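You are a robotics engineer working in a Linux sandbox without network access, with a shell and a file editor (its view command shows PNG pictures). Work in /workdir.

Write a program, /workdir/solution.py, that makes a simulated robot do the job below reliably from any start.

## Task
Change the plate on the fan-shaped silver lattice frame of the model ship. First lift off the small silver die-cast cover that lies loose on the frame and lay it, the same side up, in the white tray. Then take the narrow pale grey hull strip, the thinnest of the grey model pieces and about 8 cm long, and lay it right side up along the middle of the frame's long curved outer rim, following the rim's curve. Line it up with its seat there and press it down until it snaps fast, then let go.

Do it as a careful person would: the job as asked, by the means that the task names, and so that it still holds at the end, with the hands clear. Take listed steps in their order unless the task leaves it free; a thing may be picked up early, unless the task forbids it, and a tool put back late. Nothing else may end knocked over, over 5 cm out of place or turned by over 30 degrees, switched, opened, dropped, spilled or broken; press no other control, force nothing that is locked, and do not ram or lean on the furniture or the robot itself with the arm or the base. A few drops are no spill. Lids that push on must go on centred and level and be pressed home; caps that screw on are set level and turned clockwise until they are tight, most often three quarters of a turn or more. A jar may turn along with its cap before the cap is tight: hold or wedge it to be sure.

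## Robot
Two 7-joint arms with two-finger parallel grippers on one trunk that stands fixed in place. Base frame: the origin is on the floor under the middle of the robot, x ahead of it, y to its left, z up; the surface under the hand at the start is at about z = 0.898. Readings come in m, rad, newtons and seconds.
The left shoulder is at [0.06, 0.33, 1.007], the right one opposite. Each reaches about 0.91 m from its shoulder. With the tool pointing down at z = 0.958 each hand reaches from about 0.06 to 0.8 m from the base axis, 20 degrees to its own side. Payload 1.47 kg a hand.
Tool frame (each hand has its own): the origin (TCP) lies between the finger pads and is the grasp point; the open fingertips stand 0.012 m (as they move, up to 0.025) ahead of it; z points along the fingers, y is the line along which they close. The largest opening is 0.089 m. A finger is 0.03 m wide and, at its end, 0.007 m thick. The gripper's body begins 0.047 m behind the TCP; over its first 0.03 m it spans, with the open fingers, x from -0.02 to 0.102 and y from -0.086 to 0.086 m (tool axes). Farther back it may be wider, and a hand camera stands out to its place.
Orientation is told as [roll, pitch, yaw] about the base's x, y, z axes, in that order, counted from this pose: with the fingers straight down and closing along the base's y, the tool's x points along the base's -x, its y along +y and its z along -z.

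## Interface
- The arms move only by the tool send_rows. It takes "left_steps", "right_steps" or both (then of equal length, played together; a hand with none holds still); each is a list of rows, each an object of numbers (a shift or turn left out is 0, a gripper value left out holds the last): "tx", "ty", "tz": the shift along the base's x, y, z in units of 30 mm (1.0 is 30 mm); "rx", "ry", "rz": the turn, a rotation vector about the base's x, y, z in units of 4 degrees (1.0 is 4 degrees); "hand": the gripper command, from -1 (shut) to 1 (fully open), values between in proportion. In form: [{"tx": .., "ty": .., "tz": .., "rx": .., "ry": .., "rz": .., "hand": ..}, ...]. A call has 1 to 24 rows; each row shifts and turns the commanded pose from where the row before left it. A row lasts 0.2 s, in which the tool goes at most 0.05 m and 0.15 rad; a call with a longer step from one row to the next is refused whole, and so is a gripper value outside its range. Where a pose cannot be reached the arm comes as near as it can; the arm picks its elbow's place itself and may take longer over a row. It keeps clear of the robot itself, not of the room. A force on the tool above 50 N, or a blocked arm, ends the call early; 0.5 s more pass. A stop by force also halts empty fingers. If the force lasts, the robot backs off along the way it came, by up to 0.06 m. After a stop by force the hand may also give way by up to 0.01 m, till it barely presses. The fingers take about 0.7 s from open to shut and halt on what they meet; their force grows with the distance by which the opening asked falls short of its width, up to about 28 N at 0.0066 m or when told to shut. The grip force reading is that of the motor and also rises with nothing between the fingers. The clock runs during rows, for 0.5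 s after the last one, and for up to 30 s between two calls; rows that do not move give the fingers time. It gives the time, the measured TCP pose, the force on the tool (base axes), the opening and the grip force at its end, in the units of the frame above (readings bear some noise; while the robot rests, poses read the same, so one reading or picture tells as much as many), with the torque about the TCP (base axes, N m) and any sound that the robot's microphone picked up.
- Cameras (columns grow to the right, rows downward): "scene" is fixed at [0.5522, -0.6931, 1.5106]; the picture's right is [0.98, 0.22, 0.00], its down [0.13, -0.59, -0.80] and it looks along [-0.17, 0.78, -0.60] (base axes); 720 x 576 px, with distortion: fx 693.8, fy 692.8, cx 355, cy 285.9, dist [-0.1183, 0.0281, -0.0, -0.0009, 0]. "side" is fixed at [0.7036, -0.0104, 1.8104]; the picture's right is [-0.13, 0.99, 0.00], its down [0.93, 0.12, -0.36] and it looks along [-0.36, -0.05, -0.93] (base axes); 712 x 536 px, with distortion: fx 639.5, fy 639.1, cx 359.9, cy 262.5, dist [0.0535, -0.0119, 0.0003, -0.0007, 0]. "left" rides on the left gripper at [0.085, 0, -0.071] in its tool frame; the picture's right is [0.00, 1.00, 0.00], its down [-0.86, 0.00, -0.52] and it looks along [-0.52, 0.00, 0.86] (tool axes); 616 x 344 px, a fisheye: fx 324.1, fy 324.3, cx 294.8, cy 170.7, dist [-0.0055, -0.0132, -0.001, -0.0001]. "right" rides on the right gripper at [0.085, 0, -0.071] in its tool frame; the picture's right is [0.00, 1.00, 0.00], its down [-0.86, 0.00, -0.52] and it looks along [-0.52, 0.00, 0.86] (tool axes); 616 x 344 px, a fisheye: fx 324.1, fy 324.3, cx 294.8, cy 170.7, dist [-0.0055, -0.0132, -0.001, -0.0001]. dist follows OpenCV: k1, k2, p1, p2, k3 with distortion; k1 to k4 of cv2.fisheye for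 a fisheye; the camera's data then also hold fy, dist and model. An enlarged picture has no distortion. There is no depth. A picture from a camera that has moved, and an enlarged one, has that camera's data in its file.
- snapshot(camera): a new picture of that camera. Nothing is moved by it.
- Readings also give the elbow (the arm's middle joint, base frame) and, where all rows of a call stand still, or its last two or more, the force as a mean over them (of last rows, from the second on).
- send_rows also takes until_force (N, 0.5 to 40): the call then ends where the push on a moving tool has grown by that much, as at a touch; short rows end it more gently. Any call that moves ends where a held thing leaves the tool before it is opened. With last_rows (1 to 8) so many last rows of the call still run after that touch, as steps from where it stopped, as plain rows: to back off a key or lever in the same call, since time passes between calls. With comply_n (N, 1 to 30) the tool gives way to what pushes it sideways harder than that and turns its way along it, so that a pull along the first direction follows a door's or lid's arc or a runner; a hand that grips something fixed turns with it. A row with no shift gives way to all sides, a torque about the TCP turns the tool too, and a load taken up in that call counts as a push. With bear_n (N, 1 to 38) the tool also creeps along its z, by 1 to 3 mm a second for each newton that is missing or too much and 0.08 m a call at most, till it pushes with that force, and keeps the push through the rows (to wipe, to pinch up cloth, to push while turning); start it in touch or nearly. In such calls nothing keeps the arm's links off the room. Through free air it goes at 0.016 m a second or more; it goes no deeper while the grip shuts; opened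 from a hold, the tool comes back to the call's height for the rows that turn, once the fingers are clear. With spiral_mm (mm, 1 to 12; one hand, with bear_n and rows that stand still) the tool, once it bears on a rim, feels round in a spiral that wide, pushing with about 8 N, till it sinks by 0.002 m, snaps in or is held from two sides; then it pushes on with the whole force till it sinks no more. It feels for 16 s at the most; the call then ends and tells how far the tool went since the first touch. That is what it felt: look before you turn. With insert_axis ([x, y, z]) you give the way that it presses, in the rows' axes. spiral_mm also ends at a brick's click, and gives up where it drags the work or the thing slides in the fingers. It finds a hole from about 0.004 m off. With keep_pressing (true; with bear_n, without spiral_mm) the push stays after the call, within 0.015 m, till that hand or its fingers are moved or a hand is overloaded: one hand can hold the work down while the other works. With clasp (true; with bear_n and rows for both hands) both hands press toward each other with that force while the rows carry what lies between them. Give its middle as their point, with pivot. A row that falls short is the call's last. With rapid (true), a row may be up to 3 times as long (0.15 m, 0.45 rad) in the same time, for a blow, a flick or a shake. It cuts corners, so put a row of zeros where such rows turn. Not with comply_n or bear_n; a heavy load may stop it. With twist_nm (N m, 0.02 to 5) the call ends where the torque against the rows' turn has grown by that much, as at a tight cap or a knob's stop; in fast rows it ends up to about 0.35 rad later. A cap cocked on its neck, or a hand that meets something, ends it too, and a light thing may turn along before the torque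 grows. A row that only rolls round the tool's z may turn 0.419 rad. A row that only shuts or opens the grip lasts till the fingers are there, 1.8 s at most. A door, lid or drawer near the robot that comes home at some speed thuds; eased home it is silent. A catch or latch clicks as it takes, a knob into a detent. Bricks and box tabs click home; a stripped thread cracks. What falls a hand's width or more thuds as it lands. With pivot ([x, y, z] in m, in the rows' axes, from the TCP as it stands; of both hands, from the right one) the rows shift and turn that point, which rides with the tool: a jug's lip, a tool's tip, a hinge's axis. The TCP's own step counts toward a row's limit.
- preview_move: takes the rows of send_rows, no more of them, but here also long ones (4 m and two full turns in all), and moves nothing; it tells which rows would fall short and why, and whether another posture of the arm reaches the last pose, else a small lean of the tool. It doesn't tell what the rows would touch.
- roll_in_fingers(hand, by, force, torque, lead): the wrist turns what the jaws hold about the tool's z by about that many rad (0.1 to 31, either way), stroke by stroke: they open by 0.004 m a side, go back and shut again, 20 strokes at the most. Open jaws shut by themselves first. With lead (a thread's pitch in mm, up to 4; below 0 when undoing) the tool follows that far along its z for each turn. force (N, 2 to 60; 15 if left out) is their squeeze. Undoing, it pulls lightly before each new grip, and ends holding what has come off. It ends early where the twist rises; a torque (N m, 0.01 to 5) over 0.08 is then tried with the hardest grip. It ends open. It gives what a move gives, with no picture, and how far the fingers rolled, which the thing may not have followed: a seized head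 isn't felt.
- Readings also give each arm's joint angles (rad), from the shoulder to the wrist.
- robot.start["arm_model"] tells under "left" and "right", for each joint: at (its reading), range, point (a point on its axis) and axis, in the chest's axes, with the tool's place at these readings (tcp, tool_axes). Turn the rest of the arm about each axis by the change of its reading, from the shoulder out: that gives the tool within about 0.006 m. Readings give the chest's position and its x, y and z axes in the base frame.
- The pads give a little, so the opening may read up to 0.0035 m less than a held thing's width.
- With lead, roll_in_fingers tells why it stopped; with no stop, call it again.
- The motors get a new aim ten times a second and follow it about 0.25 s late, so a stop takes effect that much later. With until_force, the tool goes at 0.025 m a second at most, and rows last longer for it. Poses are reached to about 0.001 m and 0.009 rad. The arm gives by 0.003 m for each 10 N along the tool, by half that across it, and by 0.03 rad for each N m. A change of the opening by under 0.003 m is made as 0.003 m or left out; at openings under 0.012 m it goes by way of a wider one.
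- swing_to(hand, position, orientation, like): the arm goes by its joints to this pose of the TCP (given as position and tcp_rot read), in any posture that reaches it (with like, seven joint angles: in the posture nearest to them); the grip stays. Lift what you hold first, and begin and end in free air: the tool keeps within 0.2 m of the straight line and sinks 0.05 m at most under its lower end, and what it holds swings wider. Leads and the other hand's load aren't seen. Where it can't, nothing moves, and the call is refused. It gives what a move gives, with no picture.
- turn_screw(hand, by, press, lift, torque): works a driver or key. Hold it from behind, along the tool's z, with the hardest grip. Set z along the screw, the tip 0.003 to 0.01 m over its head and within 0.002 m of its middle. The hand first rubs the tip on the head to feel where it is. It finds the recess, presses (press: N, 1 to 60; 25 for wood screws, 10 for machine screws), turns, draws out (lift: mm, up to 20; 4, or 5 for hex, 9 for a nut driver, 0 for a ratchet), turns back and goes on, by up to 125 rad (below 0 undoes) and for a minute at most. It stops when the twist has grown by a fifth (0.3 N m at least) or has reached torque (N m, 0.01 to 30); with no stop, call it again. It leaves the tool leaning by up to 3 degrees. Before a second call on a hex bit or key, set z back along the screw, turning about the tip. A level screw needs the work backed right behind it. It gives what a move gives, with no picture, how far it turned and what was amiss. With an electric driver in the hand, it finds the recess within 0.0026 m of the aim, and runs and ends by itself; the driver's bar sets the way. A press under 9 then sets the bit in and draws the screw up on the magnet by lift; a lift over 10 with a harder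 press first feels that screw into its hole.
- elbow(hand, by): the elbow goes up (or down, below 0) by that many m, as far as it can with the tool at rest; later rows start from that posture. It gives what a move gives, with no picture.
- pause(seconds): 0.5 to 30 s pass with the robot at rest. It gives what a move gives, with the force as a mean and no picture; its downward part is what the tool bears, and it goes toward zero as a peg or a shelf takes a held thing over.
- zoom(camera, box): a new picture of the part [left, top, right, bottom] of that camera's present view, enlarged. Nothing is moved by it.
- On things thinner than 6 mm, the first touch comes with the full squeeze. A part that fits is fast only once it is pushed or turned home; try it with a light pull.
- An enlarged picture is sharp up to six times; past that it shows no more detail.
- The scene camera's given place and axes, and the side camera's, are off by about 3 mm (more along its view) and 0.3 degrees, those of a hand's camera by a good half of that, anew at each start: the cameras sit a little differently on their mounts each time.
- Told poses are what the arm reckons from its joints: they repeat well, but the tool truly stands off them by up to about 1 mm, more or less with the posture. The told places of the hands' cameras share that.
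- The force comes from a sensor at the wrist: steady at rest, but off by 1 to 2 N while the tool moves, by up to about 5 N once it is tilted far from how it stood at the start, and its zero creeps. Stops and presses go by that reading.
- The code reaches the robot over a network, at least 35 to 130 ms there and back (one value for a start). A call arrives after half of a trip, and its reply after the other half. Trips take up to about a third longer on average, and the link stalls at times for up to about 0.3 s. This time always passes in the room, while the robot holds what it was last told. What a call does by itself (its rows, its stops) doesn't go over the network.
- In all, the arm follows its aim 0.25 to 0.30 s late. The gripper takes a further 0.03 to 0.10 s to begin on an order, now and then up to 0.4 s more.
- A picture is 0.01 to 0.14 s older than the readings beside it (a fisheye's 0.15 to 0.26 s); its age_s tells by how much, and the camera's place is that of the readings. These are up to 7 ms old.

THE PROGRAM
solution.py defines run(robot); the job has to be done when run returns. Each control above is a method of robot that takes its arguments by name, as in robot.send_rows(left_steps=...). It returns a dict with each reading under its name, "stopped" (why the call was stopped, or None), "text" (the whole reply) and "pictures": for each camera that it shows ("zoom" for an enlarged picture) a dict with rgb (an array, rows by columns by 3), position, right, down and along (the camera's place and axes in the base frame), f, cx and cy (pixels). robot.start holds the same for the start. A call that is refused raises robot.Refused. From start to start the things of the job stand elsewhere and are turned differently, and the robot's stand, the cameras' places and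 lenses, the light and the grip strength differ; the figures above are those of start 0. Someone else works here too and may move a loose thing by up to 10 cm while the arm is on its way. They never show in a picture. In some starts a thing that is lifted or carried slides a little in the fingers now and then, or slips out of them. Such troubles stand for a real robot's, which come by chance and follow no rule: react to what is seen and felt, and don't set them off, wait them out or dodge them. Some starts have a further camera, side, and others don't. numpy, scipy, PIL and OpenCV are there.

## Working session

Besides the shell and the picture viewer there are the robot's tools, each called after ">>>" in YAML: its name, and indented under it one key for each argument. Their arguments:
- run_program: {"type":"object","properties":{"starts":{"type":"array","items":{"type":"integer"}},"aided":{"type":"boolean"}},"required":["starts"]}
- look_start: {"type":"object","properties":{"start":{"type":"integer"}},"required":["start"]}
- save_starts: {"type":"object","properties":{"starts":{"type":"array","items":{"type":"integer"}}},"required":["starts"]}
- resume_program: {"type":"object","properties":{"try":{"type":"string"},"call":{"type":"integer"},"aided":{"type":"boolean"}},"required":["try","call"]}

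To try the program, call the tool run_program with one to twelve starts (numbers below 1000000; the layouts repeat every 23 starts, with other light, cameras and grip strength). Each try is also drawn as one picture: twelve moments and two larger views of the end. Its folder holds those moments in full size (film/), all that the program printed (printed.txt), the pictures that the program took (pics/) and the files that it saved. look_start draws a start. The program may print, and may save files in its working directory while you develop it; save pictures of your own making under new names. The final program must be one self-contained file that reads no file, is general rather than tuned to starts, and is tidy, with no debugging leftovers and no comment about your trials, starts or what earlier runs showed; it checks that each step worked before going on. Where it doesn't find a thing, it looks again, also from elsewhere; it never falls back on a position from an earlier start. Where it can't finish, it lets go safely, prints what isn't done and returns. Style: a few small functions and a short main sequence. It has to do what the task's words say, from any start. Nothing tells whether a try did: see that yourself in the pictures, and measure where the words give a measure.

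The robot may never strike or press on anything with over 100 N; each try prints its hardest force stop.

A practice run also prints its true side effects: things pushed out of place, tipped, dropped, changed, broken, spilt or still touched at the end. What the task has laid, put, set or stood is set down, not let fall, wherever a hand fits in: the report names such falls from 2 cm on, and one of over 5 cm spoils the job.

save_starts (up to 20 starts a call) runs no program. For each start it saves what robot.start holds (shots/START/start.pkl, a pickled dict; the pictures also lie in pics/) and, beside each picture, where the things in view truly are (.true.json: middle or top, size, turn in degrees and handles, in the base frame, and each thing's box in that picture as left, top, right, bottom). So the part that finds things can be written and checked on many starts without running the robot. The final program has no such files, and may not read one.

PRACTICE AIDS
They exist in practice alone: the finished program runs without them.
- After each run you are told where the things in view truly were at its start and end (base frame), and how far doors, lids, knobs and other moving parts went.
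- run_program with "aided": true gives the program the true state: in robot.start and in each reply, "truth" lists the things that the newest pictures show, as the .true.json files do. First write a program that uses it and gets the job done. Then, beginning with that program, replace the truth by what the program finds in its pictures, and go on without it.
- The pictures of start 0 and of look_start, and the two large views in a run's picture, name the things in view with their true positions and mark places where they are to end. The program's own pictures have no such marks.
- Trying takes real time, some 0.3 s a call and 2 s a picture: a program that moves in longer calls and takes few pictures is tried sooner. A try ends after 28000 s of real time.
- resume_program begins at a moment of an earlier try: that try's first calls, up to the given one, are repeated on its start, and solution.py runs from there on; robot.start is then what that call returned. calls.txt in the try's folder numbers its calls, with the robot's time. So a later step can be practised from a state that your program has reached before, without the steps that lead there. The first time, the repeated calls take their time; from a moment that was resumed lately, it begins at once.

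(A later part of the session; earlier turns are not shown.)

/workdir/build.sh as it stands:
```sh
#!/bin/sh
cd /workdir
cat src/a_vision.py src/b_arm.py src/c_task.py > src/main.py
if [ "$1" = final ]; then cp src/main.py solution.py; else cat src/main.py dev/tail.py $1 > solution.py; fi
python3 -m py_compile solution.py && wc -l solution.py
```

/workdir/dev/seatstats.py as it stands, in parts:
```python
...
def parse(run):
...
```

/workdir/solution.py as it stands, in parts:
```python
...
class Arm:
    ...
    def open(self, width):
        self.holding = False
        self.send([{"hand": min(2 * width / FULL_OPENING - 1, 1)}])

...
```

```bash
cd /workdir && cat src/c_task.py
```

```text
# ---------------------------------------------------------------- the cover

def spot_cover(bench, arm, tray, place, height, aside=(0, 0)):
    """Looks down on a place from this height. Returns the cover's pose near it, or None."""
    arm.hover(shifted(*aside) @ place, height)
    return find_cover(bench.look(arm.side), bench.confirm(arm.side, TRAY, tray)[0], place)


def locate_cover(bench, arm, tray, place):
    """Looks for the cover from over a place and, failing that, from round about it."""
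    arm.rise(TABLE_Z + 0.085)
    arm.open(FULL_OPENING)
    for aside in ((0, 0), (0.08, 0), (-0.08, 0), (0, 0.08), (0, -0.08)):
        cover = spot_cover(bench, arm, tray, place, 0.16, aside)
        if cover is not None:
            return cover
    raise Unfinished("the cover is nowhere to be seen")


def lies_in_tray(cover, tray):
    ends = np.array([(cover @ shifted(y=end))[:3, 3] for end in (-40 * MM, 40 * MM)])
    return inside_tray(tray, ends).min() > 6 * MM


def pick_cover(bench, arm, tray, cover):
    """Checks the cover's place from close by and grips it by its long sides, over the frame's bars if that will do.

    If it lies on the table so near the frame that a finger can't get down, it is drawn away for the next attempt.
    """
    arm.open(42 * MM)
    cover = spot_cover(bench, arm, tray, arm.grip_pose(cover), 0.09)
    if cover is None:
        raise Missed
    hand = arm.leaning(at_height(arm.grip_pose(cover), TABLE_Z + TRAY.height + FINGER_LENGTH + 4 * MM))
    arm.move(at_height(hand, hand[2, 3] + 20 * MM))
    for floor in (FRAME.height, -10 * MM):
        arm.touch_down(hand, tips_z=TABLE_Z + floor)
        arm.rise(arm.z + 3.5 * MM)
        if arm.grip(COVER_WIDTH, 7 * MM):
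            return
        arm.open(42 * MM)
    if FRAME.height < arm.tips[2] - TABLE_Z < TRAY.height:
        arm.drag(cover, (tray - cover)[:3, 3])
    raise Missed


def lay_in_tray(bench, arm, tray):
    """Carries the cover low up to the tray, takes it over the wall end first and sets it on the floor.

    If the tray has gone meanwhile, it puts the cover back.
    """
    low, high, way = arm.z + 14 * MM, max(arm.z + 25 * MM, OVER_TRAY_Z), (arm.pose - tray)[:3, 3]
    clear = (TRAY.polygons[0].max(axis=0) + 54 * MM) / np.abs(way[:2] @ tray[:2, :2])
    end_first = arm.grip_pose(tray if clear.argmin() else tray @ QUARTER_TURN)
    if clear.min() < 1:
        arm.rise(low, 7 * MM)
        arm.move(arm.leaning(at_height(shifted(*way * clear.min()) @ end_first, low)), 20 * MM)
    arm.rise(high, 8 * MM)
    arm.move(arm.leaning(at_height(end_first, high)), 25 * MM)
    tray, there = bench.confirm(arm.side, TRAY, tray)
    if not there:
        return arm.set_down(arm.taken_at)
    arm.touch_down(arm.leaning(at_height(arm.grip_pose(tray), high)), 40 * MM)
    arm.let_go()


def move_cover(bench):
    place = bench.locate(FRAME) @ shifted(x=-0.07)
    for _ in range(20):
        tray = bench.locate(TRAY)
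        arm = bench.nearer_arm(place, tray)
        cover = locate_cover(bench, arm, tray, arm.grip_pose(place))
        if lies_in_tray(cover, tray):
            return
        try:
            pick_cover(bench, arm, tray, cover)
            lay_in_tray(bench, arm, tray)
        except Missed:
            arm.let_go()
        place = arm.pose @ QUARTER_TURN
    raise Unfinished("it kept getting away from the fingers")


# ---------------------------------------------------------------- the strip

def spot_strip(bench, camera, place, reach, margin=0.0):
    """Takes a closer look round a place. Returns the strip's pose and outline within reach of it, or None."""
    for view, needed in strip_views(bench.zoom(camera, place)):
        found, score = best(((pose, shape), score) for shape in (STRIP, UPTURNED)
                            for pose, score in candidates(view, shape, place[:2, 3], 0.075, tilt=0.1)
                            if distance(pose, place) < reach)
        if score > needed + margin:
            return found
    return None


def seen_from(strip, frame, points=FRAME.points):
    """Points of the frame (by default, along its bars' edges), across and along the strip from its middle."""
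    return (points @ frame[:3, :3].T + frame[:3, 3] - (strip @ MIDDLE)[:3, 3]) @ level(strip)[:3, :2]


def supports(strip, frame):
    """The places along the strip at which it rests on the frame."""
    return [along for across, along in seen_from(strip, frame) if abs(across) < 3 * MM and abs(along) < 37 * MM]


def gap(points, across, along):
    """How near these points come, across or along the strip, to a place."""
    return np.abs(points - (across, along)).max(axis=1).min()


def search_table(bench, frame, last):
    """The strip's pose if it lies alone on the bare table, or None.

    Standing on its edge it can't be told by its outline; then it will do that two cameras show a line there.
    """
    lines = [(line, camera) for camera in bench.cameras
             for line in lone_lines(bench.look(camera), bench.confirm(camera, FRAME, frame)[0])]
    lines.sort(key=lambda pair: distance(pair[0], last))
    for line, camera in lines:
        if found := spot_strip(bench, camera, line, 25 * MM, margin=0.1):
            return found[0]
    return next((a for a, _ in lines if sum(distance(a, b) < 20 * MM for b, _ in lines) > 1), None)


def search_frame(bench, frame, last):
    """The strip's pose if it lies by the frame or its last place, or None. Farther off it must show more clearly."""
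    def likely(place):
        by_frame = np.all(np.abs(seen_from(place, frame)) < (40 * MM, 70 * MM), axis=1).any()
        return by_frame or distance(place, last) < 40 * MM

    for centre, radius, margin in ((last, 0.15, 0.0), (frame @ shifted(x=-0.08), 0.22, 0.1)):
        places = [(needed - score, place, camera) for camera in bench.cameras
                  for view, needed in strip_views(bench.look(camera))
                  for place, score in candidates(view, STRIP, centre[:2, 3], radius) if likely(place)]
        for _, place, camera in sorted(places, key=lambda entry: entry[0])[:6]:
            if found := spot_strip(bench, camera, place, 50 * MM, margin):
                return found[0]
    return None


def search_strip(bench, frame, last):
    """Searches the bare table and the frame only, so that no hand is led among the other things."""
    strip = search_table(bench, frame, last)
    return search_frame(bench, frame, last) if strip is None else strip


def topple(arm, strip, frame):
    """Fells the strip if it stands on its edge: the shut fingertips brush across it, over any bars in their way."""
    bars = seen_from(strip, frame)
    inward = np.sign(bars[:, 0].mean()) * MM
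    low = 6 if gap(bars, -8 * inward, 0) > 23 * MM else 13
    arm.open(0)
    for aside, height in ((-22, 30), (-22, low), (6, low), (6, 60)):
        hand = arm.grip_pose(level(strip) @ shifted(x=aside * inward))
        arm.move(at_height(hand, TABLE_Z + FINGER_LENGTH + height * MM), 8 * MM)


def find_again(bench, arm, frame, home):
    """Finds the strip after a hand left it.

    Out of sight, it may hang from a fingertip or stand on its edge, so the fingers dab the table and brush its place.
    """
    last = level(arm.pose) @ QUARTER_TURN
    arm.open(FULL_OPENING)
    arm.hover(level(arm.pose), 0.12)
    if (strip := search_strip(bench, frame, last)) is not None:
        return strip
    arm.open(24 * MM)
    with suppress(Missed):
        arm.touch_down(at_height(arm.grip_pose(home), TABLE_Z + FINGER_LENGTH + 25 * MM), 20 * MM)
    arm.let_go()
    frame = bench.locate(FRAME)
    topple(arm, last, frame)
    return bench.locate(STRIP, lambda: search_strip(bench, frame, last))


def inspect_strip(bench, arm, strip, frame):
    """Checks the strip's place from close by. Returns its pose, its outline and the frame's pose."""
    hand = arm.grip_pose(strip, yaw_of(frame) - yaw_of(strip))
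    arm.open(24 * MM)
    for height in (0.058, 0.11):
        arm.hover(hand, height)
        if found := spot_strip(bench, arm.side, strip, 25 * MM):
            return *found, bench.confirm(arm.side, FRAME, frame, needed=0.2)[0]
    topple(arm, strip, frame)
    raise Missed


def free_spots(strip, frame, aside=0.0):
    """The places along the strip at which the fingers can get down between the bars, if it lay so far aside."""
    bars, room = seen_from(strip, frame), 19.5 * MM if supports(strip, frame) else 26 * MM
    return [along for along in np.arange(-24, 25, 3) * MM if gap(bars, aside, along) > room]


def grip_spot(strip, frame, tried):
    """Where along the strip to grip it: at the free place nearest to its middle, if there is one.

    Else where it is raised and the fingers can stand on plain bars beside it, but not where they have missed it.
    """
    raised = [along for along in supports(strip, frame) if along * strip[2, 1] > -1 * MM] or [0]

    def under_fingers(points, along, margin):
        offsets = np.abs(np.abs(seen_from(strip, frame, points) - (0, along)) - (13 * MM, 0))
        return np.all(offsets - margin < (3.5 * MM, 15 * MM), axis=1).any()

    def cost(along):
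        faults = (under_fingers(BOSSES, along, 4 * MM), not under_fingers(FRAME.points, along, -1.5 * MM),
                  np.abs(raised - along).min() > 14 * MM, sum(abs(along - old) < 10 * MM for old in tried))
        return abs(along - np.clip(2 * np.median(raised), -27 * MM, 27 * MM)) + np.dot(faults, (30, 40, 40, 35)) * MM

    return min(free_spots(strip, frame), key=abs, default=min(np.arange(-36, 37, 3) * MM, key=cost))


def straddle(arm, strip, frame, along):
    """Lowers the fingers on either side of a place along the strip, as far as they go."""
    hand = arm.grip_pose(strip @ MIDDLE @ shifted(y=along), yaw_of(frame) - yaw_of(strip))
    arm.open(19 * MM)
    arm.touch_down(at_height(hand, TABLE_Z + FINGER_LENGTH + 20 * MM))
    arm.send([{"tz": -0.6 * MM / 0.03}])


def pick_strip(arm, strip, frame, along):
    """Grips the strip by its long edges and raises it a little. Tells whether it is held level and by its middle."""
    unloaded = arm.load
    straddle(arm, strip, frame, along)
    if not arm.grip(STRIP_WIDTH, 3.7 * MM):
        raise Missed
    deep = arm.tips[2] < TABLE_Z + 2 * MM and arm.opening > STRIP_WIDTH - 2 * MM
    arm.rise(arm.z + 19 * MM, 4 * MM)
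    if arm.load > unloaded + 1.7:       # the frame comes up with it
        arm.set_down(arm.taken_at)
        raise Missed
    return deep and along == 0 and not supports(strip, frame)


def make_room(arm, strip, frame, along):
    """Shoves the strip over the bars to the middle of a cell or, if it lies on the table, slides the frame away."""
    if supports(strip, frame):
        aside = min((x for x in np.arange(-27, 28, 3) * MM if free_spots(strip, frame, x)), default=9 * MM,
                    key=lambda x: abs(x) + 0.3 * x * strip[:3, 0] @ frame[:3, 0])
        aside += np.sign(aside) * 7 * MM
        straddle(arm, strip, frame, along)
    else:
        spoke = arm.grip_pose(frame @ shifted(x=-82 * MM) @ QUARTER_TURN)
        arm.open(19 * MM)
        arm.touch_down(at_height(spoke, TABLE_Z + FINGER_LENGTH + 30 * MM), 20 * MM, TABLE_Z + 3 * MM)
        aside = np.sign(min(seen_from(strip, frame), key=np.linalg.norm)[0]) * 22 * MM
        if not arm.grip(7.5 * MM, 3.7 * MM):
            raise Missed
    arm.move(shifted(*aside * level(strip)[:3, 0]) @ arm.pose, 2 * MM)
    arm.let_go()


def pitched(place, along, height, degrees):
    """The hand's pose, pitched with its camera up, with the fingers' lower corner so many mm along and over a place."""
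    corner = at_height(place, TABLE_Z + height * MM) @ shifted(x=along * MM)
    return corner @ turned((0, np.radians(degrees), 0)) @ shifted(x=-15 * MM, z=FINGER_LENGTH)


def prop_on_spoke(arm, frame, side, held):
    """Props the upturned strip on the frame's outermost spoke on one side, its pointed end jutting out and up.

    Returns its place, with x pointing to that end.
    """
    between = frame @ shifted(x=-RADII[-1] * MM) @ turned((0, 0, side * np.radians(22.5))) @ shifted(x=180 * MM)
    rest = level(between @ turned((0, 0, side * np.pi / 2)) @ shifted(x=14 * MM))
    arm.set_down(pose_at(rest[:3, 3], yaw_of(rest) - np.pi / 2 - yaw_of(held)))
    return rest


def turn_over(arm, rest, place):
    """Takes the resting strip deep between the fingers, swings it end over end and draws it flat at a place."""
    arm.park()
    arm.open(20 * MM)
    arm.move(pitched(rest, 22, 60, 66))
    arm.move(pitched(rest, 22, 5, 66), 8 * MM)
    if not arm.grip(8.5 * MM, 3 * MM):
        raise Missed
    arm.move(pitched(rest, 22, 15, 66), 4 * MM)
    arm.move(pitched(place, 30, 15, 66), 20 * MM)
    swing = [(30, 15 - a / 7 + 64 * np.sin(np.radians(a)), 66 - a) for a in range(8, 113, 8)]
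    draw = [*np.linspace(swing[-1], (-25, 24, -28), 9)[1:], (-27, 21, -28), (-30, 17, -28)]
    arm.follow([pitched(place, *way) for way in swing + draw])
    arm.let_go()


def sight_seat(bench, arm, frame, held):
    """Holds the strip over a dark cell beside its seat, and measures it and the seat's holes in one picture.

    Returns the frame's pose and the hand's pose that puts the pegs over the holes, or None twice.
    """
    for _ in range(4):
        view = level(frame @ shifted(x=-26 * MM) @ SEAT @ np.linalg.inv(held))
        arm.move(at_height(view, CARRY_Z), 20 * MM)
        seen, there = bench.confirm(arm.side, FRAME, frame)
        if there and distance(seen, frame) < 6 * MM:
            picture = bench.zoom(arm.side, arm.pose @ held)
            holes, holes_share = fit(picture, HOLES, level(seen) @ SEAT, 2 * MM, lift=2 * MM)
            over_holes = arm.z - arm.taken_at[2, 3] + STRIP.height - HOLES.height
            strip, strip_share = fit(picture, STRIP, at_height(arm.pose @ held, holes[2, 3] + over_holes), 6 * MM)
            if holes_share > 0.6 and strip_share > 0.4:
                return seen, level(holes @ np.linalg.inv(strip) @ arm.pose)
        frame = seen if there else bench.search(FRAME)
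        if frame is None:
            break
    return None, None


def strip_on_seat(bench, arm, frame):
    """Whether the hand's camera shows the strip lying where its seat is."""
    frame, _ = fit(bench.look(arm.side), FRAME, frame, 12 * MM, lift=2 * MM, tilt=0.005)
    seat = frame @ SEAT @ shifted(z=1.5 * MM)
    strip, share = fit(bench.zoom(arm.side, seat), STRIP, seat, 2 * MM)
    return share > 0.3 and distance(strip, seat) < 4.5 * MM


def work_in(arm):
    """Presses ever harder till it snaps, easing the work to and fro so that the pegs find the holes' middle."""
    touched, inward = arm.tips, (arm.shoulder - arm.pose[:3, 3])[:2] / arm.stretch(arm.pose)
    for force in (12, 18, 25, 32):
        for way in (inward, -inward):
            tx, ty = way * 1.2 * MM / 0.03
            for _ in range(force // 2):
                if arm.send([{"tx": tx, "ty": ty}, {}, {}], bear_n=force) or arm.snapped:
                    return
                if (arm.tips - touched)[:2] @ way > 1 * MM:
                    break


def press_home(arm, above):
    """Presses on the strip with the shut fingertips, and clears the camera's view again."""
    arm.open(0)
    arm.touch_down(above, 15 * MM, TABLE_Z + 5 * MM)
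    work_in(arm)
    arm.rise(TABLE_Z + 0.085)
    arm.open(24 * MM)


def seat_strip(bench, arm, frame, held):
    """Lays the held strip with its pegs in their holes and presses it home. Tells whether it sits fast.

    If it can't be lined up, it stays in the hand.
    """
    frame, goal = sight_seat(bench, arm, frame, held)
    if goal is None:
        return False
    above = at_height(goal, arm.taken_at[2, 3] + HOLES.height + 6 * MM)
    arm.touch_down(above, tips_z=TABLE_Z + 5 * MM)
    arm.let_go()
    presses = 0
    while (in_place := strip_on_seat(bench, arm, frame)) and not arm.snapped and presses < 4:
        press_home(arm, above)
        presses += 1
    return in_place and arm.snapped


def mount_strip(bench):
    """Each round takes the strip as it lies: back from the frame to the table, over if upturned, else to its seat."""
    frame = first_frame = bench.locate(FRAME)
    arm, tried = None, []
    strip = home = bench.locate(STRIP, lambda: search_strip(bench, frame, frame))
    for _ in range(40):
        if arm:
            strip, frame = find_again(bench, arm, frame, home), bench.locate(FRAME)
        arm = bench.nearer_arm(strip, frame, home)
        try:
            strip, shape, beside = inspect_strip(bench, arm, strip, frame)
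            tried.append(grip_spot(strip, beside, tried))
            stuck = not free_spots(strip, beside) and (len(tried) % 3 == 0 or not supports(strip, beside))
            if stuck and distance(frame, first_frame) < 24 * MM:
                make_room(arm, strip, beside, tried[-1])
                continue
            square = pick_strip(arm, strip, beside, tried[-1])
            tried, held = [], np.linalg.inv(arm.taken_at) @ level(strip)
            if square and shape is UPTURNED:
                side = np.sign((home - frame)[:3, 3] @ frame[:3, 1])
                rest = prop_on_spoke(arm, frame, side, held)
                arm = bench.nearer_arm(home)
                turn_over(arm, rest, pose_at(home[:3, 3], yaw_of(frame) + side * np.pi / 2))
            elif square and seat_strip(bench, arm, frame, held):
                return
            elif arm.holding:
                arm.set_down(arm.grip_pose(home))
        except Missed:
            arm.let_go()
        if arm.snapped:
            break
    raise Unfinished("it is not seen to sit fast in its seat")


def run(robot):
    bench = Bench(robot)
    steps = [(move_cover, "laying the cover in the tray"), (mount_strip, "snapping the strip onto the rim")]
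    try:
        while steps:
            steps[0][0](bench)
            steps.pop(0)
    except (Unfinished, robot.Refused) as trouble:
        print(f"Not done: {' and '.join(name for _, name in steps)} ({trouble}).")
    for arm in bench.arms:
        arm.park()
```

```bash
cd /workdir && ./build.sh final && awk 'length > 120' solution.py | wc -l && grep -n -i -E "open\(['\"]|truth|debug|TODO|start [0-9]" solution.py; python3 -m pyflakes solution.py 2>&1 | head; python3 - <<'E'
import ast,re
s=open('/workdir/solution.py').read()
t=ast.parse(s)
names=set()
for n in ast.walk(t):
    if isinstance(n,(ast.FunctionDef,ast.ClassDef)): names.add(n.name)
for n in t.body:
    if isinstance(n,ast.Assign):
        for x in ast.walk(n.targets[0]):
            if isinstance(x,ast.Name): names.add(x.id)
for n in sorted(names):
    if len(re.findall(r'\b'+n+r'\b',s))<2: print('unused',n)
E
cp solution.py dev/final_v10.py; md5sum solution.py
```

```text
920 solution.py
0
python3.13: No module named pyflakes
unused run
0a5651f814d9de4180b2e8fe771ea130  solution.py
```

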